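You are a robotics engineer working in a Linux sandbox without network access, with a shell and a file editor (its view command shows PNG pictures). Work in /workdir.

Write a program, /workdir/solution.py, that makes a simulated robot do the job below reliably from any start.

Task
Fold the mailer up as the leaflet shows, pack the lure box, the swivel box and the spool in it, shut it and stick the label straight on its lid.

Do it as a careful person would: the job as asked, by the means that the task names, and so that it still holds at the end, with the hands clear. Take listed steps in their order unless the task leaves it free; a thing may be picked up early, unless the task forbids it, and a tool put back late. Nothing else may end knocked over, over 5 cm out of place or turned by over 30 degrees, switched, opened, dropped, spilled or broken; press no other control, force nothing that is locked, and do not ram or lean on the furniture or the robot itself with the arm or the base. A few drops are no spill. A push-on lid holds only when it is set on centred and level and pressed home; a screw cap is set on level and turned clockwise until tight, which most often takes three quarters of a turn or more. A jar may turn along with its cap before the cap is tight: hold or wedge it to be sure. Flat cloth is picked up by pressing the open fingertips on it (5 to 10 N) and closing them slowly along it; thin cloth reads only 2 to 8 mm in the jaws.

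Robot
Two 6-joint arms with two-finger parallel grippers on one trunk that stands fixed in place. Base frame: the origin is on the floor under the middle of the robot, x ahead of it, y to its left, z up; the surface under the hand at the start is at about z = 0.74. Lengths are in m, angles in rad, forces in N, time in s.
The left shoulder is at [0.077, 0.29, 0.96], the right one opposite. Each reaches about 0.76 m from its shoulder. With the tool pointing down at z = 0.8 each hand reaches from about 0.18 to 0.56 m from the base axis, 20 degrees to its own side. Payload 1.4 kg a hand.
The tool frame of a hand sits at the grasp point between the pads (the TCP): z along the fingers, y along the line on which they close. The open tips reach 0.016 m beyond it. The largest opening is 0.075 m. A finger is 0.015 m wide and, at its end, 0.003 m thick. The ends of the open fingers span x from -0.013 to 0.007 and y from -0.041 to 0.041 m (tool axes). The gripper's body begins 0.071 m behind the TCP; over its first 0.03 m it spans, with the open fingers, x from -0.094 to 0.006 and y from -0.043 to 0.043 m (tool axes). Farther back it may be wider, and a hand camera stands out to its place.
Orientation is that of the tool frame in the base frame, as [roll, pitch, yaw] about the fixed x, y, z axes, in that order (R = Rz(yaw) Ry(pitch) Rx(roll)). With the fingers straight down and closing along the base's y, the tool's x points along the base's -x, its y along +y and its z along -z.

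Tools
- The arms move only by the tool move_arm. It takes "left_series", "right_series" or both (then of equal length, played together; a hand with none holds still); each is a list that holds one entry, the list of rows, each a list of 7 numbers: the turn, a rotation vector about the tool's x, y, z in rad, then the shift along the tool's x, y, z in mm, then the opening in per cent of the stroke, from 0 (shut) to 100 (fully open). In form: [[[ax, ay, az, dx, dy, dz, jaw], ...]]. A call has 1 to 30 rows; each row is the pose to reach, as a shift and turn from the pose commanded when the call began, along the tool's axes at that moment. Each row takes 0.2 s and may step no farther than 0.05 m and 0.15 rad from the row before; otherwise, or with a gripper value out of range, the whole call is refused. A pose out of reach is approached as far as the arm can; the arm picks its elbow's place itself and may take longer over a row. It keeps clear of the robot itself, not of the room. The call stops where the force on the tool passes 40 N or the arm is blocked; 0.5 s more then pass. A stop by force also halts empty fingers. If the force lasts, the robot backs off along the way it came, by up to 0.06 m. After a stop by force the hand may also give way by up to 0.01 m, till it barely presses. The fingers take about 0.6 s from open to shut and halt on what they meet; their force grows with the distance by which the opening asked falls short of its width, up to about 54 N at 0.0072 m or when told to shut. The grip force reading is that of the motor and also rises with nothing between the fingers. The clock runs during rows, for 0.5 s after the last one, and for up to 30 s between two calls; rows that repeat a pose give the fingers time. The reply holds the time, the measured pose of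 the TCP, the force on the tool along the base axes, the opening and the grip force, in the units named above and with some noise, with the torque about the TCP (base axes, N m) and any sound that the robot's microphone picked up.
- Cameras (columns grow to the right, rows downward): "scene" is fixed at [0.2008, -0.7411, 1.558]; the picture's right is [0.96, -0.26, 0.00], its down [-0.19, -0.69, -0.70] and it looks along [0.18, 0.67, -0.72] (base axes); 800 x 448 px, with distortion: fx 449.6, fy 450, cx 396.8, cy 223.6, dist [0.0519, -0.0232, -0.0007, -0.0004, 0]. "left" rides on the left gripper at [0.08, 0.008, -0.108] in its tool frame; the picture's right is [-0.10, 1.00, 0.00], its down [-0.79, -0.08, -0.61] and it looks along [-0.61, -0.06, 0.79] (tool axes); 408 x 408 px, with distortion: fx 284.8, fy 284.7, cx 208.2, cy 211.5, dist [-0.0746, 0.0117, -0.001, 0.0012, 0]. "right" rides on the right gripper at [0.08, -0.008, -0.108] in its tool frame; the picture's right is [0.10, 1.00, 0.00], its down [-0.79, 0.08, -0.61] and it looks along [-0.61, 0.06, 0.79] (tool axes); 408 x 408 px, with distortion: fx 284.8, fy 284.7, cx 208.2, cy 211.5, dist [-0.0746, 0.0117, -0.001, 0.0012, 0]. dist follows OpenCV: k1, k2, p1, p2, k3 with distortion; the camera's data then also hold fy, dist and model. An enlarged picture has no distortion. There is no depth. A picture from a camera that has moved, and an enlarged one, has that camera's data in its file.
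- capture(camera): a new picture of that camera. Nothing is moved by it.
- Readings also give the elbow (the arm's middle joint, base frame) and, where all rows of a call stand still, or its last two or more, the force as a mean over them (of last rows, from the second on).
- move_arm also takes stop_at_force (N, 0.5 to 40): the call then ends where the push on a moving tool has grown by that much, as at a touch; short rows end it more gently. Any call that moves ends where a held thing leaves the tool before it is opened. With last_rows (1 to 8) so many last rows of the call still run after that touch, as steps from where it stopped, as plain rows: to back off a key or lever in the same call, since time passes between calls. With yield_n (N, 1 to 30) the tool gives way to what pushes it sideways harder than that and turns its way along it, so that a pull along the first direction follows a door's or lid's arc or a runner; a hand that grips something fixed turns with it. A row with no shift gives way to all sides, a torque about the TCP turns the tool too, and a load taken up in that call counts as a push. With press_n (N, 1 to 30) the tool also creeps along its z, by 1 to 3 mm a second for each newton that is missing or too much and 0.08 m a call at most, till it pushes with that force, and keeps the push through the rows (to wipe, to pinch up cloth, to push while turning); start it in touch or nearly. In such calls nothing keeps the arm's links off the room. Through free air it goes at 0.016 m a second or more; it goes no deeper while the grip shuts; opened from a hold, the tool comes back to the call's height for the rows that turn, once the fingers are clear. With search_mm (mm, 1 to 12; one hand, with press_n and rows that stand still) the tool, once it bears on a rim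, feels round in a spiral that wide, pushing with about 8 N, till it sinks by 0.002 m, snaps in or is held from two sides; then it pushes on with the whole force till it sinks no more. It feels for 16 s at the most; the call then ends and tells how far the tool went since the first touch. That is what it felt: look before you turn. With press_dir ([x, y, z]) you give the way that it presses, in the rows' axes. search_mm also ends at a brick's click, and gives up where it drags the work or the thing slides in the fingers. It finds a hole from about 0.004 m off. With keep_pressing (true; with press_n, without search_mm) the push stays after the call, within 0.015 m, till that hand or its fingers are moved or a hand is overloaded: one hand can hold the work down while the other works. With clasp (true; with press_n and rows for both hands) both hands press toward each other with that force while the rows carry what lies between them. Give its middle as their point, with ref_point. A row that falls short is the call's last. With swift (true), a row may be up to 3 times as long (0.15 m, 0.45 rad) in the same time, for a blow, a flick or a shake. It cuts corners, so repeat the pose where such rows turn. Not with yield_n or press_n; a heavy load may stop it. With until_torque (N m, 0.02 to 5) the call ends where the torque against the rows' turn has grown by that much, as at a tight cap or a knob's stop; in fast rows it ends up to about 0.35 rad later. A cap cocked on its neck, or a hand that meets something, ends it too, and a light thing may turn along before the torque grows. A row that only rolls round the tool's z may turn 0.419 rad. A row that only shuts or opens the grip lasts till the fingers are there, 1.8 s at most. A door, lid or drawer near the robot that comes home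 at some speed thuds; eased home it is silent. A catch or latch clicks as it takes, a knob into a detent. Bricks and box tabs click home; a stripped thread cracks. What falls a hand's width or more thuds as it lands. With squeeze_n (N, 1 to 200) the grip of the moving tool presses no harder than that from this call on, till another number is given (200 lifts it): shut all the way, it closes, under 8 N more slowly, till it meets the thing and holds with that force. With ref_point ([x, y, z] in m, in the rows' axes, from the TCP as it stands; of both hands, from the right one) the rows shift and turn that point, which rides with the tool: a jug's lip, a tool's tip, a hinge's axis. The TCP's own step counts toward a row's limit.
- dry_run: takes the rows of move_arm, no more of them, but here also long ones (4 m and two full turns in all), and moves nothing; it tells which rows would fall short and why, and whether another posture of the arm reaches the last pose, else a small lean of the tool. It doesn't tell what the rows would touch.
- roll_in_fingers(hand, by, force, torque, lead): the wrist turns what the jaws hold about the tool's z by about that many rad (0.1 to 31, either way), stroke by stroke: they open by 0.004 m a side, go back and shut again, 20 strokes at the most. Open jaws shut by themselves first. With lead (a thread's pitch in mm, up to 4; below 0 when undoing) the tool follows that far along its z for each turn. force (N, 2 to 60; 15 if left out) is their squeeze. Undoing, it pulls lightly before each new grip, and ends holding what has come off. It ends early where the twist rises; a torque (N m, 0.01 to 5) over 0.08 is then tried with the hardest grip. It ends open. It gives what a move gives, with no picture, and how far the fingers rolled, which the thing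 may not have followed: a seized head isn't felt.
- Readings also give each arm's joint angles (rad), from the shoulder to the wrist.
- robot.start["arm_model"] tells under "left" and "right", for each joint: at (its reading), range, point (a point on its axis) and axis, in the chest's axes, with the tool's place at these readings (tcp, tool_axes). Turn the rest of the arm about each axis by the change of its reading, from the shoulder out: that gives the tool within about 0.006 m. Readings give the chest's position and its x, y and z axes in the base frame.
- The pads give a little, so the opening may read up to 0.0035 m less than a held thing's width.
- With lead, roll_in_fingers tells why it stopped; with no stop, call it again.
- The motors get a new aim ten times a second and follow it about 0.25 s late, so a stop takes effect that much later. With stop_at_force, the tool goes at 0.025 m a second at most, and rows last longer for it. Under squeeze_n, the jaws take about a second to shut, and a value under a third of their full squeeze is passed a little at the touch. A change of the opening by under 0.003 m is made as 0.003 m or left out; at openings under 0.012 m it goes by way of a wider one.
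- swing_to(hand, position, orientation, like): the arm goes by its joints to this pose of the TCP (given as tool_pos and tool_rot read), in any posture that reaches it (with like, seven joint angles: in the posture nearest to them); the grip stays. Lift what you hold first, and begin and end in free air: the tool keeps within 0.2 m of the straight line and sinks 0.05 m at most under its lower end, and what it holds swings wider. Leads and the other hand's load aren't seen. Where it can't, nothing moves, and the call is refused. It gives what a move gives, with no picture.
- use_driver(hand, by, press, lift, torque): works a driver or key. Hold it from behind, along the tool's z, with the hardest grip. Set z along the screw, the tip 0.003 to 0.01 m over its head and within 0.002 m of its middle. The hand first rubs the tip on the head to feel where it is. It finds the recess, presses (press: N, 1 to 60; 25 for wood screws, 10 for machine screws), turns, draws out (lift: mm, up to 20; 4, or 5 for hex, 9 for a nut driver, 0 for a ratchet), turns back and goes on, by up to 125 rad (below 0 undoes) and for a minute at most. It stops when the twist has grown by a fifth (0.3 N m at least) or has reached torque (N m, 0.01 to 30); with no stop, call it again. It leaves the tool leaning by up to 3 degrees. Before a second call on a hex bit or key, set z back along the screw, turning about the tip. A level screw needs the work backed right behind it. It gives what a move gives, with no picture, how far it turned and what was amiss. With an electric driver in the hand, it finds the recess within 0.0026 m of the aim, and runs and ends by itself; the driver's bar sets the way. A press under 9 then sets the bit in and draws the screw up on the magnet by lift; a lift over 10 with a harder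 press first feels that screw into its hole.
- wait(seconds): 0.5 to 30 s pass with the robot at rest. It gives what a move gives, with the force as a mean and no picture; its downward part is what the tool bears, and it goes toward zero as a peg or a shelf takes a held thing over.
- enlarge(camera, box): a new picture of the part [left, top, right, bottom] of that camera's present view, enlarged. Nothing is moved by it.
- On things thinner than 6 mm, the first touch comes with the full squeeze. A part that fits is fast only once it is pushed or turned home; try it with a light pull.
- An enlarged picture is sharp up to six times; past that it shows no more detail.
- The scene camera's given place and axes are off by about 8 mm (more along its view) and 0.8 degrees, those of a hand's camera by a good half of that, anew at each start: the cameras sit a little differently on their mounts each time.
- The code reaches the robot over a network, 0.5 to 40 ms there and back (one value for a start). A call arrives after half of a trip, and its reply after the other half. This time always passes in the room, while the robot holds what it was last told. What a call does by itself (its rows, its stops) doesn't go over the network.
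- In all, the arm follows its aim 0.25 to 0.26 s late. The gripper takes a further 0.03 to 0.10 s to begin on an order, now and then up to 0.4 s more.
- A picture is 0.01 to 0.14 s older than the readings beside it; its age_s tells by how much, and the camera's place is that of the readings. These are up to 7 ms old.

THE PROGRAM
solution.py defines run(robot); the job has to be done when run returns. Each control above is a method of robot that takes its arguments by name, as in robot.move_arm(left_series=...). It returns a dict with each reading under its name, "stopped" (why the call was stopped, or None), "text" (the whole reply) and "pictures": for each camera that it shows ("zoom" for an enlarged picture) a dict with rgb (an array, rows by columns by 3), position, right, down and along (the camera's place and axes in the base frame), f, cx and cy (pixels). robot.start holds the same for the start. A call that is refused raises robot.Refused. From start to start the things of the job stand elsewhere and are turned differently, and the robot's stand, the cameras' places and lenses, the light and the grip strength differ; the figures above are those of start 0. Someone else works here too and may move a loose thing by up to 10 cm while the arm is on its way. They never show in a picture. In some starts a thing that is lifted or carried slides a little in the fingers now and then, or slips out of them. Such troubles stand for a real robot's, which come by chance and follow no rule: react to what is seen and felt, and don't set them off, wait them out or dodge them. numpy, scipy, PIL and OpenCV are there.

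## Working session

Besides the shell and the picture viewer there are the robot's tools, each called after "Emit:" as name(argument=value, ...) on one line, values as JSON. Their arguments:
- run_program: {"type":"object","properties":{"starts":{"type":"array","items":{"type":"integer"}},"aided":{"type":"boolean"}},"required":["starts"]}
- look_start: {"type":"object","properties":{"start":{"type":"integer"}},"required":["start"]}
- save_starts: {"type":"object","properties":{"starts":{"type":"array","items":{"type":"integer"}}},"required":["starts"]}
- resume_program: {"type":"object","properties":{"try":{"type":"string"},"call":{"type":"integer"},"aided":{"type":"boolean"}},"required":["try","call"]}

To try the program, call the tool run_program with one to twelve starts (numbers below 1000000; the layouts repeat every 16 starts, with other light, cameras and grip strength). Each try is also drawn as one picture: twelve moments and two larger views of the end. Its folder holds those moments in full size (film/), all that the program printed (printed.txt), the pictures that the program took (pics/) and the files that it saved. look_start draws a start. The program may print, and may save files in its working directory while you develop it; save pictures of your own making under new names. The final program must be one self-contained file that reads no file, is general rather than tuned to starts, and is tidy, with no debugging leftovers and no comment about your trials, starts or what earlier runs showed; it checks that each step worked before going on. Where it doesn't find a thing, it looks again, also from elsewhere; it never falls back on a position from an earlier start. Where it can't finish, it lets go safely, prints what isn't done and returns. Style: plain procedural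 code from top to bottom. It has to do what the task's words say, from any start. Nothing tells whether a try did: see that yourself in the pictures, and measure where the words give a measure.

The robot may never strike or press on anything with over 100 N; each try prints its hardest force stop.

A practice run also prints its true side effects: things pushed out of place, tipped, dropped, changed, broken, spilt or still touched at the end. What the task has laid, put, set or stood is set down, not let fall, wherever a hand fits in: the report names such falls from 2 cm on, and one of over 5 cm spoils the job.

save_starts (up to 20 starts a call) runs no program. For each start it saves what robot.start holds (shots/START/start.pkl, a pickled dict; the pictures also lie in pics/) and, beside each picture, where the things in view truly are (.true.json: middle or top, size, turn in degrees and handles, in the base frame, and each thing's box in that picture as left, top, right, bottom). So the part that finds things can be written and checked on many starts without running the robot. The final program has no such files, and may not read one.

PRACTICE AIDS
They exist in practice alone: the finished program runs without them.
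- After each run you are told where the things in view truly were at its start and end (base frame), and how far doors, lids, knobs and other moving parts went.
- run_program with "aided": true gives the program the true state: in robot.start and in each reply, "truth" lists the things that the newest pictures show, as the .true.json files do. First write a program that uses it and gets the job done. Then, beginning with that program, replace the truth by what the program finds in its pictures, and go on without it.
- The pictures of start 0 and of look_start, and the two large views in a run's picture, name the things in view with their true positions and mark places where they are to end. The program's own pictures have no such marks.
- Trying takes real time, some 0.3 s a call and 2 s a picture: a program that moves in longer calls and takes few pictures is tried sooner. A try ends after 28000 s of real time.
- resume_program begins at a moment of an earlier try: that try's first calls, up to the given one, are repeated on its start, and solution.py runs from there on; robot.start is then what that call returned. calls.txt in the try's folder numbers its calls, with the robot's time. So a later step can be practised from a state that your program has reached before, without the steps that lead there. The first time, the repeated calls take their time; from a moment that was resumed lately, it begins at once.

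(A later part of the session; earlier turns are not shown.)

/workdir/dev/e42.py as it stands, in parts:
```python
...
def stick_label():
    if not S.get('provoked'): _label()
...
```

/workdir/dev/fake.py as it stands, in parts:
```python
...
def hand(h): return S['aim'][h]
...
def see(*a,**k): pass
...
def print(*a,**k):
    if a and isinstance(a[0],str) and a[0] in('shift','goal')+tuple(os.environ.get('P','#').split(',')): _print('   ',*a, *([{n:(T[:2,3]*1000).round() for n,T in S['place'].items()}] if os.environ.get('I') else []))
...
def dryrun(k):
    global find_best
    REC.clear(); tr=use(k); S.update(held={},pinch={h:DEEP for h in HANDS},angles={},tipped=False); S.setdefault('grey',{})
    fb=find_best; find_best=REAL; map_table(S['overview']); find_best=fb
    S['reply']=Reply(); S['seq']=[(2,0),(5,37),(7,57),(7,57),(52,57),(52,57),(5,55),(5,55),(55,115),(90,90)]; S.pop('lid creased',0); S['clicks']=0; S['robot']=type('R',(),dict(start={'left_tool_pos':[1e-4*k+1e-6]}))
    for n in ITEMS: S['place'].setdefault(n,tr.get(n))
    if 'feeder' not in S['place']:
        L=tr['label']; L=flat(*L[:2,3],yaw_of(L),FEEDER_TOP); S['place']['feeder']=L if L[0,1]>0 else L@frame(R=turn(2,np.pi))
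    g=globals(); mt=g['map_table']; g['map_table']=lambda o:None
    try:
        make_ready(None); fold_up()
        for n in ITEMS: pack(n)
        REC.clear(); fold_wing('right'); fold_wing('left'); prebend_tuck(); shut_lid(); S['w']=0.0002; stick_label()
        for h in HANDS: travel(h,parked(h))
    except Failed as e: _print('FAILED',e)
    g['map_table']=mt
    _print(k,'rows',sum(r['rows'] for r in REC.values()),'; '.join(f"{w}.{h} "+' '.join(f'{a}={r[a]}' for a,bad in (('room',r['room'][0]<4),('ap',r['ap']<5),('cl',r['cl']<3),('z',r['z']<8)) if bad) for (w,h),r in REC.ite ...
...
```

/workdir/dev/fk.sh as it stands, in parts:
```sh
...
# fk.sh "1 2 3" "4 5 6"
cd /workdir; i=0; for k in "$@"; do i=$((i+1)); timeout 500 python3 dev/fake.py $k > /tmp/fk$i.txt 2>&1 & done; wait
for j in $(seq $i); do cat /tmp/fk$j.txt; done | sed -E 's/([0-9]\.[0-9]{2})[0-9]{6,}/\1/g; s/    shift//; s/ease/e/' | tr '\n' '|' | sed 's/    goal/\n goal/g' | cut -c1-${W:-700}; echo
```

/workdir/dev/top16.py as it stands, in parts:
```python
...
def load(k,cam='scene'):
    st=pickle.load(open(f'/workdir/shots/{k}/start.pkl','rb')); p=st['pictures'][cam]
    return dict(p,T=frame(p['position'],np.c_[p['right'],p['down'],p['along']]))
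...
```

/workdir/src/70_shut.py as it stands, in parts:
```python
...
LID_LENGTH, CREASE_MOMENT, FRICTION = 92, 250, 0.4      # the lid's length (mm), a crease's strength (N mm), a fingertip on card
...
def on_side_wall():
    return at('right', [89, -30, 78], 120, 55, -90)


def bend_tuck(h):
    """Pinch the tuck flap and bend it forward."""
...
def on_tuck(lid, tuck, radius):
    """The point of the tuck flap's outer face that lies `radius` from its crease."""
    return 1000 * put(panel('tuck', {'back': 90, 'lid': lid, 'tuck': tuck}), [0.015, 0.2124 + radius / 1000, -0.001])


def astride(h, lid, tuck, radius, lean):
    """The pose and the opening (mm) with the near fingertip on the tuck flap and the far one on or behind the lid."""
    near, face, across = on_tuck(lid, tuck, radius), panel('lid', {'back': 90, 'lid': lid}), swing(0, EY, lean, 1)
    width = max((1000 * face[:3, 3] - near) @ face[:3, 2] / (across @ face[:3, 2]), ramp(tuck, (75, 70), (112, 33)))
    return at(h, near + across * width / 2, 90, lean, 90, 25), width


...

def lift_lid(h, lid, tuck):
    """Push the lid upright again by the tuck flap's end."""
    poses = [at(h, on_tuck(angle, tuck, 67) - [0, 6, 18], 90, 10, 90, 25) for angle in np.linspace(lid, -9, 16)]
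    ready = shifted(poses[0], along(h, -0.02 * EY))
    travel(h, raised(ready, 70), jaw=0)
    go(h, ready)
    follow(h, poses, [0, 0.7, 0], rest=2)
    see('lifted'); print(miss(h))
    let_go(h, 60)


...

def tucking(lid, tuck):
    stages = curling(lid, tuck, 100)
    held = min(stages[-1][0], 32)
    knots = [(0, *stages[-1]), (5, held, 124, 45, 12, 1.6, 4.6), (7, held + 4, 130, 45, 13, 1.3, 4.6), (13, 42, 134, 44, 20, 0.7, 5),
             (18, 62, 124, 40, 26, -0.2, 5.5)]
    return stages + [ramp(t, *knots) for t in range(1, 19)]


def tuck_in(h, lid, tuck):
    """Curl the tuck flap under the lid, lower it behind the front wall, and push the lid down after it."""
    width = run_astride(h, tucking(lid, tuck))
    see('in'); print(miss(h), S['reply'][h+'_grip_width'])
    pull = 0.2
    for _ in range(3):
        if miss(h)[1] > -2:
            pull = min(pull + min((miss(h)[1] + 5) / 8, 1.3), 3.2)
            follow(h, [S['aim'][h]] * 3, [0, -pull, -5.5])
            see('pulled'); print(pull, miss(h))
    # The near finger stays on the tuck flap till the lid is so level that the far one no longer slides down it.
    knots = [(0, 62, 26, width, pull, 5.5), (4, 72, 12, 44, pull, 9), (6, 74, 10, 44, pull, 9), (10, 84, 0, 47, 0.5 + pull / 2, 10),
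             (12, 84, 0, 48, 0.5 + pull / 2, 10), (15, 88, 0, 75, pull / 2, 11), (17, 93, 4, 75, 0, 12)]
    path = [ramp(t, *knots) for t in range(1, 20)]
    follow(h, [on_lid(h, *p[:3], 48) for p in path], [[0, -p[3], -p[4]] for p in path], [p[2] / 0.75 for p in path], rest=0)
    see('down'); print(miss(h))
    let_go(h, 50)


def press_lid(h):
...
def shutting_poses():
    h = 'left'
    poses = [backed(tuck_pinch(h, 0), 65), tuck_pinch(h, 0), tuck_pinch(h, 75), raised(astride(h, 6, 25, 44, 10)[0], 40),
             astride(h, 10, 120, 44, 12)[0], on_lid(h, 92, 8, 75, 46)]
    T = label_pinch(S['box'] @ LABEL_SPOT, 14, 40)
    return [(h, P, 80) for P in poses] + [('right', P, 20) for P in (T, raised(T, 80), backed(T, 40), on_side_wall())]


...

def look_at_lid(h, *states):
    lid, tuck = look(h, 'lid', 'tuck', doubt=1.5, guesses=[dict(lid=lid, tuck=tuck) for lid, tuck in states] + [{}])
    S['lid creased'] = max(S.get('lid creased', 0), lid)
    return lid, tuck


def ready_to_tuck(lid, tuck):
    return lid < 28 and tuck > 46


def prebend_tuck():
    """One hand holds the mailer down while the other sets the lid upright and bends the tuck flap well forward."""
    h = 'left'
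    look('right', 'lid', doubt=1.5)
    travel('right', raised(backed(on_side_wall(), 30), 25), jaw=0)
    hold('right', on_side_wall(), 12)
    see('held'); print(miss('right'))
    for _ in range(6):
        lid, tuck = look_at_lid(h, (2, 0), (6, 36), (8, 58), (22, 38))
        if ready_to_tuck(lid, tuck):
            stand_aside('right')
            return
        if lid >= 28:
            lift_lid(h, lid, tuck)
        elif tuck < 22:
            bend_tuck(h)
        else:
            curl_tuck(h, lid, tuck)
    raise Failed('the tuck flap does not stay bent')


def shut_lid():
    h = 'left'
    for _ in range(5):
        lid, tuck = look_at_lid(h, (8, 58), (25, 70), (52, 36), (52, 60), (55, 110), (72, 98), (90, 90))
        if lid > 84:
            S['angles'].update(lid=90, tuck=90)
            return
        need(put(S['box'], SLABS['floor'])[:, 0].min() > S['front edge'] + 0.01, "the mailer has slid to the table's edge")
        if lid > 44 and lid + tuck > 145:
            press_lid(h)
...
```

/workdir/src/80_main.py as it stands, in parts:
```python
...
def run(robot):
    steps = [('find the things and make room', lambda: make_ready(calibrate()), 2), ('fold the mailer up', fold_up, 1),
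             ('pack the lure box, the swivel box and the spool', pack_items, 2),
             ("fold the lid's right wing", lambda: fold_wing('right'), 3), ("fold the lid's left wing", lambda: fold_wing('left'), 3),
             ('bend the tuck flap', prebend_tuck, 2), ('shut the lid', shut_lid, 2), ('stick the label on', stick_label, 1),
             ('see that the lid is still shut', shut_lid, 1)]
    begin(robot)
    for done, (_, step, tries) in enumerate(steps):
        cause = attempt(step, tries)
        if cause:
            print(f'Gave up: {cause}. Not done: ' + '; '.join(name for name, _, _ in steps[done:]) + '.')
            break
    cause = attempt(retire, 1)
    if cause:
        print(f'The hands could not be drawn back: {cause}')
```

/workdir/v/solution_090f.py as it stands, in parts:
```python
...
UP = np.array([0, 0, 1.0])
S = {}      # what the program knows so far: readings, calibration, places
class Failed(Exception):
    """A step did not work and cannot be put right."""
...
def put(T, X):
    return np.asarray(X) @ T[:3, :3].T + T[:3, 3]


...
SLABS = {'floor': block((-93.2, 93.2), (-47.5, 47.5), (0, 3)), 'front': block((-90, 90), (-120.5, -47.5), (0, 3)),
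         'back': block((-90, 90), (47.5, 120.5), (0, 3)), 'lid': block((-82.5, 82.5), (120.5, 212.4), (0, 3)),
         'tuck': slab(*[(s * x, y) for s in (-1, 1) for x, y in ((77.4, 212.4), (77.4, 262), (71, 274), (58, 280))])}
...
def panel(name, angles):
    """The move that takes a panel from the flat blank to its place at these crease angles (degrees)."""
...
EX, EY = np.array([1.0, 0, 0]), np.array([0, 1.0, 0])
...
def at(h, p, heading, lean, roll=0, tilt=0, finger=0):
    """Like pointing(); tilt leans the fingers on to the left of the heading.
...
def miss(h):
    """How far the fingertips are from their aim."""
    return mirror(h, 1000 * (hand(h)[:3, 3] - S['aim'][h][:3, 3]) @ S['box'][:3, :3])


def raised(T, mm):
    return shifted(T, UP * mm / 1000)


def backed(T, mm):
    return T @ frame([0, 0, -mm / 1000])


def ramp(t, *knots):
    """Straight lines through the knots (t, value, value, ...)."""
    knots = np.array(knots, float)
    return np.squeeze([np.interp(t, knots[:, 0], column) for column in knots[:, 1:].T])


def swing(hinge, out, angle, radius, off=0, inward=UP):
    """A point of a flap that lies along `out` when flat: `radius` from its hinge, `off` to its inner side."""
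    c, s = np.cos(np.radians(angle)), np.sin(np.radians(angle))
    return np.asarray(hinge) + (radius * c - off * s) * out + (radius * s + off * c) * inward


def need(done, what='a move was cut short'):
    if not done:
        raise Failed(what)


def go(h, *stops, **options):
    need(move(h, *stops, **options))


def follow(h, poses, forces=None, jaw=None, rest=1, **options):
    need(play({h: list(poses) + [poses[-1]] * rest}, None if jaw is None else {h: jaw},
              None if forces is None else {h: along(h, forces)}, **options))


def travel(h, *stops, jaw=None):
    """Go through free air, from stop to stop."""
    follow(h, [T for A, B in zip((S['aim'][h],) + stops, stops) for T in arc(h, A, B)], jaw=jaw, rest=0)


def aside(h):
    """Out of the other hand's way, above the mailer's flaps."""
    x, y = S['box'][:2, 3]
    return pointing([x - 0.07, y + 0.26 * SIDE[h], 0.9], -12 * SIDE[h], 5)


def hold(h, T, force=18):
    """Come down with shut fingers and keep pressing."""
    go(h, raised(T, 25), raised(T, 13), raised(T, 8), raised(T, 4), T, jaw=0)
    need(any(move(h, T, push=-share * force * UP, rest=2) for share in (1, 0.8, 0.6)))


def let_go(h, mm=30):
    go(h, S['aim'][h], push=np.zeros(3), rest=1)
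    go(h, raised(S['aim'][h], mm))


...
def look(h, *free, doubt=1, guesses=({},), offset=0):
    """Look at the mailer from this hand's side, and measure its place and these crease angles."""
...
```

```bash
cd /workdir && for d in runs/091_start133 runs/091_start138 runs/091_start136; do echo "== $d"; grep -v '^  !' $d/out.txt | sed -n '/held: /,$p' | sed -E 's/ lfe.*//' | head -42 | cut -c1-130; done
```

```text
== runs/091_start133
[345] held: M(461,-27,741,y-64,t0) F=90 B=90 Lid=3 Tuck=-1
[ 0.3 -0.7 -3.4]
  [347] look l 0.89 M(450,-20,-63) err(1,2,-0.3) Lid=2/3 Tuck=0/-1
[351] pinched: M(461,-27,742,y-64,t0) F=90 B=90 Lid=2 Tuck=-1
[ 1.6 -0.4 -1.4] 0.0023
[353] tuck: M(461,-29,742,y-64,t0) F=90 B~=89 Lid=6 Tuck=80
78 [ 2.9  1.9 -0.5]
  [360] look l 0.95 M(450,-19,-63) err(4,2,-0.1) Lid=6/5 Tuck=37/40
[364] curled: M(462,-28,741,y-64,t0) F=90 B~=90 Lid=6 Tuck=102
[ 3.3 15.3 12.5]
  [368] look l 0.97 M(453,-20,-63) err(1,0,-0.1) Lid=7/6 Tuck=50/52
PROVOKE
[378] half: M(462,-28,741,y-64,t0) F=90 B~=90 Lid=66 Tuck=52
[383] provoked: M(462,-28,741,y-64,t0) F=90 B=91 Lid=86 Tuck=42
== prebend_tuck386 386 757
  [388] look l 0.98 M(452,-27,-61) err(0,3,0.1) Lid=48/48 Tuck=45/42
  [391] look r 0.96 M(455,-21,-61) err(4,-3,0.0) Lid=50/48
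[395] held: M(468,-30,741,y-59,t0) F=90 B=91 Lid=48 Tuck=42
[-1.4 -2.4 -4.2]
  [397] look l 0.97 M(457,-24,-59) err(-0,2,0.3) Lid=48/48 Tuck=44/42
[401] lifted: M(468,-30,741,y-59,t0) F=90 B=88 Lid=-6 Tuck=48
[-1.9  0.6  4.3]
  [405] look l 0.99 M(461,-24,-58) err(-2,-1,-0.4) Lid=11/12 Tuck=40/42
[409] curled: M(469,-30,741,y-60,t0) F=90 B~=89 Lid=35 Tuck=114
[ 7.5  5.7 -7.6]
  [413] look l 1.00 M(459,-23,-59) err(0,1,-0.7) Lid=22/23 Tuck=64/59
  [418] look l 0.98 M(461,-22,-58) err(1,-1,-1.1) Lid=22/23 Tuck=63/59
[423] in: M(495,-15,741,y-65,t0) F=90 B=91 Lid=81 Tuck=60
[  6.8  -2.1 -12. ] 0.0456
[425] down: M(498,-12,741,y-65,t0) F=91 B=91 Lid=86 Tuck=44
[ 7.1  9.4 -0.4]
  [429] look l 0.97 M(484,-13,-62) err(1,1,0.0) Lid=51/51 Tuck=52/48
  [432] look r 0.99 M(485,-9,-61) err(4,-2,-0.8) Lid=51/51
[436] held: M(499,-18,741,y-60,t0) F=91 B=91 Lid=50 Tuck=48
[-1.5 -2.2 -4.7]
  [438] look l 0.96 M(487,-12,-60) err(-0,3,0.5) Lid=51/50 Tuck=51/48
[442] lifted: M(499,-18,741,y-60,t0) F=91 B=88 Lid=-5 Tuck=57
[-1.9 -0.   4.3]
  [446] look l 0.97 M(492,-11,-59) err(-1,-1,-0.3) Lid=11/12 Tuck=48/50
  [451] look l 0.98 M(490,-9,-59) err(1,-1,-0.6) Lid=12/12 Tuck=48/50
[456] in: M(526,-6,741,y-66,t0) F=91 B=91 Lid=82 Tuck=59
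[  9.5  -2.2 -14.6] 0.0448
== runs/091_start138
[352] held: M(457,-31,741,y-63,t0) F=90 B=90 Lid=1 Tuck=-1
[-0.6 -1.1 -4.5]
  [354] look l 0.97 M(450,-21,-61) err(-4,-0,-0.4) Lid=0/1 Tuck=1/-1
[358] pinched: M(457,-31,742,y-63,t0) F=90 B=90 Lid=1
[-0.2 -0.7 -1.5] 0.0022
[360] tuck: M(456,-33,742,y-62,t1) F=90 B~=90 Lid=2 Tuck=84
78 [2.5 3.1 0.5]
  [367] look l 0.96 M(450,-21,-61) err(-1,0,-0.6) Lid=4/3 Tuck=40/42
[371] curled: M(458,-33,741,y-63,t0) F=90 B~=90 Lid=1 Tuck=107
[ 3.4 18.   8.6]
  [375] look l 0.98 M(452,-24,-61) err(-5,-0,-0.5) Lid=4/4 Tuck=54/56
PROVOKE
[385] half: M(458,-33,741,y-63,t0) F=90 B~=90 Lid=46 Tuck=94
[390] provoked: M(494,-21,741,y-72,t0) F=90 B=91 Lid=24 Tuck=69
== prebend_tuck393 393 764
  [395] look l 0.96 M(499,10,-83) err(-3,-1,-0.4) Lid=23/21 Tuck=54/57
[400] in: M(534,-1,741,y-89,t0) F=90 B=91 Lid=82 Tuck=56
[  5.1  -7.1 -14. ] 0.0437
[402] down: M(537,0,741,y-89,t0) F=91 B=91 Lid=87 Tuck=43
[ 4.1  3.8 -1.4]
  [406] look l 0.94 M(522,13,-87) err(0,4,1.2) Lid=51/52 Tuck=51/45
  [409] look r 0.93 M(524,17,-86) err(5,0,-0.0) Lid=52/52
[417] held: M(537,-2,741,y-87,t0) F=91 B=91 Lid=51 Tuck=45
[ 0.7 -3.4 -4.4]
  [419] look l 0.97 M(526,10,-86) err(-3,2,0.8) Lid=52/51 Tuck=47/45
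[423] lifted: M(537,-2,741,y-87,t0) F=91 B~=91 Lid=48 Tuck=46
[-2.4  8.   5.7]
  [427] look l 0.53 M(495,32,-85) err(21,31,-0.2) Lid=42/48 Tuck=66/46
  [429] look l 0.95 M(529,11,-85) err(-3,-2,-0.2) Lid=49/48 Tuck=47/46
[433] lifted: M(537,-2,741,y-87,t0) F=91 B~=90 Lid=-1 Tuck=50
[-5.6  4.5  8.6]
  [437] look l 0.36 M(493,30,-74) err(25,28,-11.3) Lid=42/16 Tuck=-10/45
  [439] look l 0.95 M(531,12,-85) err(-2,-4,-0.3) Lid=16/16 Tuck=43/45
[443] curled: M(537,-2,741,y-87,t0) F=90 B~=89 Lid=12 Tuck=55
[ 5.8 24.5  1.9]
  [447] look l 0.65 M(517,23,-75) err(11,7,-9.7) Lid=32/16 Tuck=83/49
[451] lifted: M(537,-2,741,y-87,t0) F=90 B~=89 Lid=8 Tuck=49
[-4.3  0.9  3. ]
  [455] look l 0.98 M(530,12,-85) err(-2,-3,-0.1) Lid=16/16 Tuck=44/46
[459] curled: M(537,-2,741,y-87,t0) F=90 B~=90 Lid=12 Tuck=52
[ 6.7 25.2  3.9]
  [463] look l 0.62 M(521,21,-75) err(8,4,-10.2) Lid=32/16 Tuck=34/48
== runs/091_start136
[358] held: M(463,-7,741,y-58,t0) F=90 B=89 Lid=2 Tuck=-1
[-0.2 -1.4 -2.9]
  [360] look l 0.99 M(462,1,-56) err(-3,-1,-0.3) Lid=0/2 Tuck=2/-1
[364] pinched: M(463,-7,742,y-58,t0) F=90 B=89
[0.8 0.1 0.4] 0.0022
[366] tuck: M(463,-8,742,y-58,t0) F=90 B~=89 Lid=5 Tuck=80
78 [1.9 1.1 1.2]
  [373] look l 1.00 M(464,1,-57) err(-2,-1,0.2) Lid=4/4 Tuck=39/40
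[377] curled: M(465,-8,741,y-58,t0) F=90 B~=90 Lid=10 Tuck=120
[ 5.   4.5 -7.1]
  [381] look l 0.99 M(464,-1,-57) err(-3,-1,0.2) Lid=6/5 Tuck=62/62
PROVOKE
[391] half: M(433,-17,741,y-40,t0) F~=90 B=91 Lid=23 Tuck=61
[396] provoked: M(409,-45,741,y-41,t0) F=90 B=91 Lid=28 Tuck=60
== prebend_tuck399 399 785
  [401] look l 0.97 M(398,-54,-35) err(-4,0,0.5) Lid=13/12 Tuck=59/60
[406] in: M(400,-56,741,y-38,t0) F=90 B=91 Lid=60 Tuck=119
[3.4 0.2 2.2] 0.0451
[408] pulled: M(400,-56,741,y-38,t0) F=90 B=91 Lid=65 Tuck=116
0.8527272013899492 [ 3.  -2.8 -1.1]
[414] down: M(398,-58,741,y-38,t0) F=89 B=91 Lid=92 Tuck=88
[ 5.3  7.9 -4.1]
  [425] look l 1.00 M(400,-54,-36) err(-5,-1,-0.7) Lid=80/91 Tuck=95/88
[429] down: M(398,-60,741,y-38,t0) F=89 B=91 Lid=92 Tuck=88
[19.6  9.2 -2.9]
  [434] look l 0.99 M(404,-59,-35) err(-4,-1,-0.3) Lid=81/92 Tuck=95/88
[438] down: M(402,-66,741,y-37,t0) F=89 B=91 Lid=92 Tuck=88
[19.5  9.4 -2.5]
  [443] look l 0.99 M(409,-69,-35) err(-3,-1,-0.8) Lid=81/92 Tuck=95/88
[447] down: M(408,-76,741,y-37,t0) F=89 B=91 Lid=92 Tuck=88
[18.3 11.1 -3. ]
  [452] look l 0.93 M(414,-76,-34) err(-4,-1,-0.2) Lid=81/92 Tuck=95/88
[456] down: M(412,-83,741,y-36,t0) F=89 B=91 Lid=92 Tuck=88
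[17.3 11.8 -3.2]
FAILED the lid is not shut ['shut_lid:1996']
[460] fail: M(418,-95,741,y-36,t0) F=89 B=91 Lid=92 Tuck=88
== retire467 467 886
  [469] look l 0.98 M(420,-89,-34) err(-4,1,-0.5) Lid=80/92 Tuck=95/88
[473] down: M(418,-96,741,y-36,t0) F=89 B=91 Lid=92 Tuck=88
[16.9 11.9 -3.4]
  [485] look l 0.88 M(422,-95,-34) err(-5,-0,-0.7) Lid=80/92 Tuck=94/88
[489] down: M(419,-101,741,y-36,t0) F=89 B=91 Lid=92 Tuck=88
```

```bash
cd /workdir && grep -E '^  ! (36[0-6]) ' runs/091_start133/out.txt | cut -c1-250; grep -E '^  ! (36[7-9]|37[0-3]|44[0-3]) ' runs/091_start138/out.txt | cut -c1-250; sed -n '361,366p' runs/091_start133/calls.txt | cut -c1-250; python3 - <<'E'
import pickle,numpy as np
np.set_printoptions(precision=3,suppress=True,linewidth=200)
for st,ks in ((133,range(360,366)),(138,range(367,373)),(136,range(373,379)),(132,range(357,363))):
    L=pickle.load(open(f'runs/091_start{st}/log.pkl','rb'))
    print(st,len(L),type(L[0]))
    for k in ks:
        e=L[k-1]
        if st==133 and k==360: print(str(e)[:1500])
E
```

```text
361 710.5 s move_arm
362 711.5 s move_arm
363 716.6 s move_arm
364 716.6 s capture
365 718.9 s move_arm
366 720.0 s move_arm
133 646 <class 'dict'>
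{'n': 360, 'name': 'capture', 'args': {'camera': 'left'}, 'r': {'stopped': None, 'text': 'taken', 'taken': '', 'truth': [{'name': 'mailer', 'centre': [0.462, -0.028, 0.741], 'size': [0.186, 0.095, 0.003], 'yaw': -64.0, 'tilt': 0, 'foot_top_z': [0.74, 0.743]}, {'name': 'lure box', 'centre': [0.463, -0.017, 0.768], 'size': [0.095, 0.036, 0.017], 'yaw': -61.0, 'tilt': 1, 'foot_top_z': [0.759, 0.778]}, {'name': 'mailer inside', 'top': [0.465, -0.027, 0.743], 'size': [0.142, 0.068], 'yaw': -64.0}, {'name': 'swivel box', 'centre': [0.456, 0.008, 0.751], 'size': [0.06, 0.042, 0.016], 'yaw': 23.0, 'tilt': 0, 'foot_top_z': [0.743, 0.759]}, {'name': 'spool', 'centre': [0.483, -0.045, 0.751], 'size': [0.054, 0.054, 0.017], 'yaw': 35.0, 'tilt': 0, 'foot_top_z': [0.743, 0.76]}, {'name': 'label', 'centre': [0.396, -0.541, 0.815], 'size': [0.076, 0.066, 0.0], 'yaw': -66.0, 'tilt': 0, 'foot_top_z': [0.815, 0.816]}, {'name': 'mailer right wall top', 'centre': [0.5, -0.109, 0.814], 'moves': 'turns', 'axis': [-0.9, -0.43, 0.0], 'pivot': [0.502, -0.112, 0.814], 'now': 91.1, 'shut_open': [90.0, 0.0]}, {'name': 'mailer right front ear', 'centre': [0.477, -0.121, 0.776], 'handles': [[0.49, -0.115, 0.773]], 'moves': 'turns', 'axis': [0.0, 0.0, 1.0], 'pivot': [0.458, -0.13, 0.779], 'now': 90.0, 'shut_open': [90.0, 0.0]}, {'name': 'mailer right inner wall', 'centre': [0.499, -0.106, 0.779], 'handles': [[0.499, -0.106, 0.75]], 'moves': 'turns', 'axis': [-0.9, -0.43, 0.0], 'pivot': [0.499, -0.106, 0.814
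138 606 <class 'dict'>
136 641 <class 'dict'>
132 451 <class 'dict'>
```

```bash
cd /workdir && python3 - <<'E'
import pickle,numpy as np
np.set_printoptions(precision=3,suppress=True,linewidth=200)
for st,ks in ((133,(362,363)),(138,(369,370,441,442)),(136,(375,376)),(132,(359,360)),(126,(399,400))):
    L=pickle.load(open(f'runs/091_start{st}/log.pkl','rb'))
    for e in L:
        if e['n'] in ks and e['name']=='move_arm':
            r=e['r']; rows=e['args'].get('left_series',[[]])[0]
            print(st,e['n'],len(rows),r['stopped'],np.array(r['left_tool_pos']),np.degrees(r['left_joint angles']).round(),np.array(r['left_contact_force']),r['left_grip_width'],np.array(r['right_tool_pos']),np.array(r['right_contact_force']),[k for k in r if k not in ('truth',) and not k.startswith(('left','right','chest'))], r['text'][:130].replace('\n',' '))
E
```

```text
133 362 0 None [0.479 0.008 0.981] [ 36.  37.   0.  58.  57.  85. -30.] [ 6.  -4.4  1.8] 0.0699 [ 0.465 -0.127  0.824] [ 1.3 -0.5 13.6] ['stopped', 'text', 'time'] time: 711.5 left_tool_pos: [0.4788, 0.0084, 0.9808] left_tool_rot: [2.939, 0.468, 1.927] left_contact_force: [6.0, -4.4, 1.8] left
133 363 0 None [ 0.464 -0.002  0.922] [ 39.  33.   0.  79.  37.  90. -27.] [-1.5 -0.2 12.9] 0.0441 [ 0.465 -0.127  0.824] [ 0.8 -0.1 12.9] ['stopped', 'text', 'time'] time: 716.6 left_tool_pos: [0.4636, -0.0016, 0.9216] left_tool_rot: [2.872, 0.483, 1.92] left_contact_force: [-1.5, -0.2, 12.9] le
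138 369 0 None [0.478 0.001 0.985] [ 37.  37.   0.  57.  56.  86. -27.] [ 6.1 -5.3  1.3] 0.0697 [ 0.466 -0.129  0.82 ] [-0.8 -0.9 14.7] ['stopped', 'text', 'time'] time: 719.9 left_tool_pos: [0.4777, 0.0007, 0.9845] left_tool_rot: [2.937, 0.489, 1.955] left_contact_force: [6.1, -5.3, 1.3] left
138 370 0 None [ 0.466 -0.008  0.923] [ 40.  33.   0.  78.  37.  91. -25.] [ 0.5 -0.1 12.7] 0.0437 [ 0.466 -0.129  0.82 ] [ 0.4 -0.5 12.9] ['stopped', 'text', 'time'] time: 725.5 left_tool_pos: [0.4656, -0.0079, 0.9234] left_tool_rot: [2.864, 0.494, 1.948] left_contact_force: [0.5, -0.1, 12.7] le
138 441 0 None [0.542 0.015 0.962] [ 29.  61.   0.  19.  76.  73. -57.] [-3.7  1.9  0.6] 0.07 [ 0.495 -0.093  0.819] [ 0.8 -0.3  9.6] ['stopped', 'text', 'time', 'stops so far'] time: 852.7 left_tool_pos: [0.5421, 0.0154, 0.9615] left_tool_rot: [2.915, 0.47, 1.522] left_contact_force: [-3.7, 1.9, 0.6] left_
138 442 0 None [0.548 0.018 0.886] [ 30.  47.   0.  64.  39.  76. -57.] [-7.7  3.2 -0.1] 0.05 [ 0.495 -0.093  0.819] [-0.4  0.4 10.2] ['stopped', 'text', 'time', 'stops so far'] time: 857.6 left_tool_pos: [0.5477, 0.0175, 0.8861] left_tool_rot: [2.792, 0.461, 1.487] left_contact_force: [-7.7, 3.2, -0.1] lef
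136 375 0 None [0.485 0.028 0.977] [ 34.  36.   0.  60.  56.  87. -30.] [ 5.9 -4.9  1.7] 0.0701 [ 0.479 -0.109  0.821] [-0.3 -1.8 13.5] ['stopped', 'text', 'time'] time: 740.9 left_tool_pos: [0.4855, 0.0279, 0.9767] left_tool_rot: [2.932, 0.445, 1.969] left_contact_force: [5.9, -4.9, 1.7] left
136 376 0 None [0.464 0.01  0.903] [ 38.  34.   0.  80.  37.  89. -26.] [-1.7 -1.2  4.4] 0.0454 [ 0.479 -0.109  0.821] [-0.2 -0.6 13.8] ['stopped', 'text', 'time'] time: 746.0 left_tool_pos: [0.4642, 0.0104, 0.9031] left_tool_rot: [2.913, 0.452, 1.978] left_contact_force: [-1.7, -1.2, 4.4] lef
132 359 0 None [0.509 0.072 0.976] [ 28.  37.   0.  59.  57.  85. -32.] [ 6.  -2.4  1.1] 0.0698 [ 0.5   -0.061  0.825] [ 0.1 -1.1 12.9] ['stopped', 'text', 'time'] time: 711.7 left_tool_pos: [0.5092, 0.0725, 0.9759] left_tool_rot: [2.936, 0.433, 2.021] left_contact_force: [6.0, -2.4, 1.1] left
132 360 0 None [0.484 0.057 0.897] [ 32.  33.   0.  82.  37.  88. -29.] [-1.7 -0.6  5.2] 0.0442 [ 0.5   -0.061  0.825] [ 0.  -1.5 13.2] ['stopped', 'text', 'time'] time: 716.9 left_tool_pos: [0.4837, 0.0574, 0.8975] left_tool_rot: [2.93, 0.431, 2.028] left_contact_force: [-1.7, -0.6, 5.2] left
126 399 0 None [0.47  0.023 0.971] [ 34.  38.   0.  56.  63.  82. -37.] [ 5.5 -3.1  1.2] 0.0701 [ 0.426 -0.116  0.832] [ 0.8 -0.2 11.6] ['stopped', 'text', 'time'] time: 756.0 left_tool_pos: [0.4699, 0.0234, 0.9712] left_tool_rot: [2.997, 0.398, 1.841] left_contact_force: [5.5, -3.1, 1.2] left
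126 400 0 None [0.447 0.015 0.893] [ 37.  33.   0.  82.  40.  84. -34.] [ 0.4 -0.9  5.6] 0.0442 [ 0.426 -0.116  0.832] [ 1.9 -0.1 12.1] ['stopped', 'text', 'time'] time: 761.3 left_tool_pos: [0.4466, 0.015, 0.8935] left_tool_rot: [2.969, 0.409, 1.845] left_contact_force: [0.4, -0.9, 5.6] left_
```

```bash
cd /workdir && cp -r src src_091 && python3 - <<'E'
import re
p='src/70_shut.py'; s=open(p).read()
def cut(a,b,new):
    global s
    i=s.index(a); j=s.index(b,i) if b else len(s); s=s[:i]+new+s[j:]
cut('def astride(','def lift_lid(','''def astride(h, lid, tuck, radius, lean, least):
    """The pose and the opening (mm) with the near fingertip on the tuck flap and the far one on or behind the lid."""
    near, face, across = on_tuck(lid, tuck, radius), panel('lid', {'back': 90, 'lid': lid}), swing(0, EY, lean, 1)
    width = max((1000 * face[:3, 3] - near) @ face[:3, 2] / (across @ face[:3, 2]), least)
    return at(h, near + across * width / 2, 90, lean, 90, 25), width


def run_astride(h, stages):
    """Go through stages of (lid, tuck, radius, lean, least opening, backward force, downward force)."""
    poses, widths = zip(*[astride(h, *stage[:5]) for stage in stages])
    follow(h, poses, [[0, backward, -downward] for *_, backward, downward in stages], np.array(widths) / 0.75, rest=0)


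def springiness(angle):
    """How far a crease that was left at this angle bends as a spring before it gives for good."""
    return 15 + 0.72 * max(angle, 0)


def curling(lid, tuck):
    """The stages of curling the tuck flap with the near fingertip, while the far one passes well behind the crease.
    The lid yields meanwhile by as much as friction can't hold it back; the fingertip has to go along, or it slips over the crease."""
    stages = []
    for angle in np.r_[tuck - 8, tuck - 4, np.linspace(tuck, 112, int(abs(112 - tuck) / 4) + 2)]:
        radius, c, s = ramp(angle, (37, 55), (80, 50), (112, 45)), np.cos(np.radians(angle)), np.sin(np.radians(angle))
        on_flap = np.clip((angle - tuck) / springiness(tuck), 0, 1)
        on_hinge = on_flap * max(1 + LID_LENGTH / radius * (c - FRICTION * s), 0.4)
        leaning = lid + on_hinge * springiness(lid)
        press = CREASE_MOMENT * on_flap / radius
        drag = (press * (radius + LID_LENGTH * c) - CREASE_MOMENT * on_hinge) / (LID_LENGTH * s)
        _, backward, upward = swing(0, UP, leaning + angle, -drag, press, -EY)
        stages.append((leaning, angle, radius, 10, 74.9, backward, -upward))
    return stages


def curl_tuck(h, lid, tuck):
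    """Curl the tuck flap under the lid, and take both between the fingers. Returns that stage, or None if the hand got stuck."""
    stages = curling(lid, tuck)
    T, _ = astride(h, *stages[0][:5])
    travel(h, raised(T, 40), jaw=100)
    go(h, T)
    run_astride(h, stages + stages[-1:])
    see('curled'); print(miss(h))
    if miss(h)[1] > 20 or miss(h)[2] > 6:
        let_go(h, 80)
        return None
    taken = (min(stages[-1][0], 32), 121, 43, 12, 37.5, 1.2, 4.7)
    run_astride(h, [*np.linspace(stages[-1], taken, 7)[1:], taken])
    see('taken'); print(miss(h))
    return taken


''')
cut('def tucking(','    pull = 0.2','''def lower_lid(h, taken):
    """Lower the curled tuck flap behind the front wall, and push the lid down after it."""
    knots = [(0, *taken), (6, 40, 124, 41, 19, 37, 0.1, 4.8), (11, 62, 124, 40, 26, 41, -0.2, 5.5)]
    run_astride(h, [ramp(t, *knots) for t in range(1, 12)])
    see('in'); print(miss(h), S['reply'][h+'_grip_width'])
''')
s=s.replace("knots = [(0, 62, 26, width, pull, 5.5),","knots = [(0, 62, 26, 41, pull, 5.5),")
s=s.replace("raised(astride(h, 6, 25, 44, 10)[0], 40),\n             astride(h, 10, 120, 44, 12)[0],","raised(astride(h, 6, 25, 44, 10, 70)[0], 40),\n             astride(h, 10, 120, 44, 12, 35)[0],")
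cut('def look_at_lid(',None,'''def look_at_lid(h, *states):
    return look(h, 'lid', 'tuck', doubt=1.5, guesses=[dict(lid=lid, tuck=tuck) for lid, tuck in states] + [{}])


def tuck_in():
    """One hand holds the mailer down till the other has set the lid upright and has its curled tuck flap in hand."""
    h, holder = 'left', 'right'
    look(holder, 'lid', doubt=1.5)
    travel(holder, raised(backed(on_side_wall(), 30), 25), jaw=0)
    hold(holder, on_side_wall(), 12)
    see('held'); print(miss('right'))
    for _ in range(4):
        lid, tuck = look_at_lid(h, (2, 0), (6, 36), (8, 58), (22, 38))
        if lid >= 32:
            lift_lid(h, lid, tuck)
        elif tuck < 22:
            bend_tuck(h)
        else:
            taken = curl_tuck(h, lid, tuck)
            if taken:
                let_go(holder, 12)
                travel(holder, raised(backed(S['aim'][holder], 30), 13), aside(holder))
                lower_lid(h, taken)
                return
    raise Failed('the tuck flap could not be curled')


def shut_lid():
    """The camera tells a shut lid's angle only roughly: one that seems nearly shut is pressed down once, and then trusted."""
    h = 'left'
    if S['angles'].get('tuck', 0) < 22:
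        tuck_in()
    for left in reversed(range(3)):
        lid, tuck = look_at_lid(h, (8, 58), (25, 70), (52, 36), (52, 60), (55, 110), (72, 98), (90, 90))
        if lid > (72 if S.get('lid pressed') else 84):
            S['angles'].update(lid=90, tuck=90)
            return
        need(left, 'the lid is not shut')
        need(put(S['box'], SLABS['floor'])[:, 0].min() > S['front edge'] + 0.01, "the mailer has slid to the table's edge")
        S['lid pressed'] = lid > 44 and lid + tuck > 145
        if S['lid pressed']:
            press_lid(h)
        else:
            travel(h, aside(h))
            tuck_in()
''')
open(p,'w').write(s)
p='src/80_main.py'; s=open(p).read()
s=s.replace("""             ('bend the tuck flap', prebend_tuck, 2), ('shut the lid', shut_lid, 2), ('stick the label on', stick_label, 1),
             ('see that the lid is still shut', shut_lid, 1)]""","""             ('shut the lid', shut_lid, 2), ('stick the label on', stick_label, 1), ('see that the lid is still shut', shut_lid, 1)]""")
open(p,'w').write(s)
p='dev/fake.py'; s=open(p).read()
s=s.replace("S['seq']=[(2,0),(5,37),(7,57),(7,57),(52,57),(52,57),(5,55),(5,55),(55,115),(90,90)]; S.pop('lid creased',0)","S['seq']=[(2,0),(5,37),(52,47),(52,47),(14,45),(80,95),(80,95),(80,95)]; S.pop('lid pressed',0)").replace("prebend_tuck(); shut_lid(); S['w']=0.0002; stick_label()","print('shift',S['angles'].get('tuck')); shut_lid(); shut_lid(); print('shift',S['seq']); S['w']=0.0002; stick_label()")
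open(p,'w').write(s)
E
grep -n "stand_aside\|def ramp" -A0 src/*.py; grep -n "def ramp" -A5 src/*.py; grep -n "'tuck'" src/[1-6]*.py src/7[1-9]*.py | cut -c1-200; cat dev/fk.sh; V=curl_tuck,tuck_in,run_astride,lower_lid W=1100 dev/fk.sh "118" "126"; python3 dev/final.py
```

```text
src/50_moves.py:44:def ramp(t, *knots):
--
src/50_moves.py:92:def stand_aside(h):
--
src/60_fold.py:111:        stand_aside('right')
--
src/60_fold.py:319:    stand_aside('right')
src/50_moves.py:44:def ramp(t, *knots):
src/50_moves.py-45-    """Straight lines through the knots (t, value, value, ...)."""
src/50_moves.py-46-    knots = np.array(knots, float)
src/50_moves.py-47-    return np.squeeze([np.interp(t, knots[:, 0], column) for column in knots[:, 1:].T])
src/50_moves.py-48-
src/50_moves.py-49-
src/40_model.py:7:           'lid': ('back', 0.1205, (0, 1, 0)), 'tuck': ('lid', 0.2124, (0, 1, 0))}
src/40_model.py:20:         'tuck': slab(*[(s * x, y) for s in (-1, 1) for x, y in ((77.4, 212.4), (77.4, 262), (71, 274), (58, 280))])}
#!/bin/bash
# fk.sh "1 2 3" "4 5 6"
cd /workdir; i=0; for k in "$@"; do i=$((i+1)); timeout 500 python3 dev/fake.py $k > /tmp/fk$i.txt 2>&1 & done; wait
for j in $(seq $i); do cat /tmp/fk$j.txt; done | sed -E 's/([0-9]\.[0-9]{2})[0-9]{6,}/\1/g; s/    shift//; s/ease/e/' | tr '\n' '|' | sed 's/    goal/\n goal/g' | cut -c1-${W:-700}; echo

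 goal [451.  60.] -92.0 0.27 0.60| left [451.  60.] -92.0 e 43 43| right [451.  52.] -92.0 e 27 33| left [451.  52.] -92.0 e 29 29| left [470.  33.] -58.00 e 39 22| left [470.  33.] -88.0 e -79 62| right [470.  33.] -88.0 e 37 37| right [470.  33.] -62.0 e -23 28| None|FAILED the tuck flap does not stay bent|118 rows 1100 |
 goal [438. -56.] -98.0 0.26 0.45| left [438. -56.] -98.00 e 35 35| right [432. -64.] -98.00 e 33 38| left [432. -64.] -98.00 e 36 36| left [426. -53.] -72.0 e 39 27| left [426. -45.] -90.0 e -75 30| right [426. -45.] -90.0 e 70 70| right [427. -26.] -74.0 e -32 18| None|FAILED the tuck flap does not stay bent|126 rows 1075 |

unused [] twice set()
2163 lines; longest 137 ; semicolons []
```

```bash
cd /workdir && head -8 dev/fake.py | cut -c1-200; grep -n "stay bent" solution.py src/*.py dev/fake.py dev/mock.py; V=curl_tuck,tuck_in,run_astride,lower_lid W=1500 dev/fk.sh "118" "126"
```

```text
# kinematic dry run of the later stages on saved layouts
exec(open('/workdir/dev/off.py').read())
import inspect,collections
REC=collections.OrderedDict()
def where():
    st=[f.function for f in inspect.stack(0)[2:] if f.function not in ('go','move','follow','travel','play','grip','both','<listcomp>','<module>','body','dryrun','need')]
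    return st[0] if st else '?'
def play(paths,jaw=None,push=None,**o):
 None| []|FAILED the label is not straight on the lid|118 rows 1740 take_label.r cl=-52; twist_off.r cl=-24; lay_label.r cl=-9| None| []|FAILED the label is not straight on the lid|126 rows 1723 take_label.r cl=-9; twist_off.r cl=-1; hold.l ap=3|
```

```bash
cd /workdir && sed -i 's/if lid >= 32:/if lid >= 28:/' src/70_shut.py && python3 dev/final.py && cp solution.py v/solution_092.py && cp -r src src_092 && python3 -c "import ast;ast.parse(open('solution.py').read())" && grep -n "print(\|see(\|snap(\|open(" solution.py; sed -n '/^def curl_tuck/,/^def lift_lid/p;/^def lower_lid/,/^def press_lid/p' solution.py
```

```text
unused [] twice set()
2163 lines; longest 137 ; semicolons []
2158:            print(f'Gave up: {cause}. Not done: ' + '; '.join(name for name, _, _ in steps[done:]) + '.')
2162:        print(f'The hands could not be drawn back: {cause}')
def curl_tuck(h, lid, tuck):
    """Curl the tuck flap under the lid, and take both between the fingers. Returns that stage, or None if the hand got stuck."""
    stages = curling(lid, tuck)
    T, _ = astride(h, *stages[0][:5])
    travel(h, raised(T, 40), jaw=100)
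    go(h, T)
    run_astride(h, stages + stages[-1:])
    if miss(h)[1] > 20 or miss(h)[2] > 6:
        let_go(h, 80)
        return None
    taken = (min(stages[-1][0], 32), 121, 43, 12, 37.5, 1.2, 4.7)
    run_astride(h, [*np.linspace(stages[-1], taken, 7)[1:], taken])
    return taken


def lift_lid(h, lid, tuck):
def lower_lid(h, taken):
    """Lower the curled tuck flap behind the front wall, and push the lid down after it."""
    knots = [(0, *taken), (6, 40, 124, 41, 19, 37, 0.1, 4.8), (11, 62, 124, 40, 26, 41, -0.2, 5.5)]
    run_astride(h, [ramp(t, *knots) for t in range(1, 12)])
    pull = 0.2
    for _ in range(3):
        if miss(h)[1] > -2:
            pull = min(pull + min((miss(h)[1] + 5) / 8, 1.3), 3.2)
            follow(h, [S['aim'][h]] * 3, [0, -pull, -5.5])
    # The near finger stays on the tuck flap till the lid is so level that the far one no longer slides down it.
    knots = [(0, 62, 26, 41, pull, 5.5), (4, 72, 12, 44, pull, 9), (6, 74, 10, 44, pull, 9), (10, 84, 0, 47, 0.5 + pull / 2, 10),
             (12, 84, 0, 48, 0.5 + pull / 2, 10), (15, 88, 0, 75, pull / 2, 11), (17, 93, 4, 75, 0, 12)]
    path = [ramp(t, *knots) for t in range(1, 20)]
    follow(h, [on_lid(h, *p[:3], 48) for p in path], [[0, -p[3], -p[4]] for p in path], [p[2] / 0.75 for p in path], rest=0)
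    let_go(h, 50)


def press_lid(h):
```

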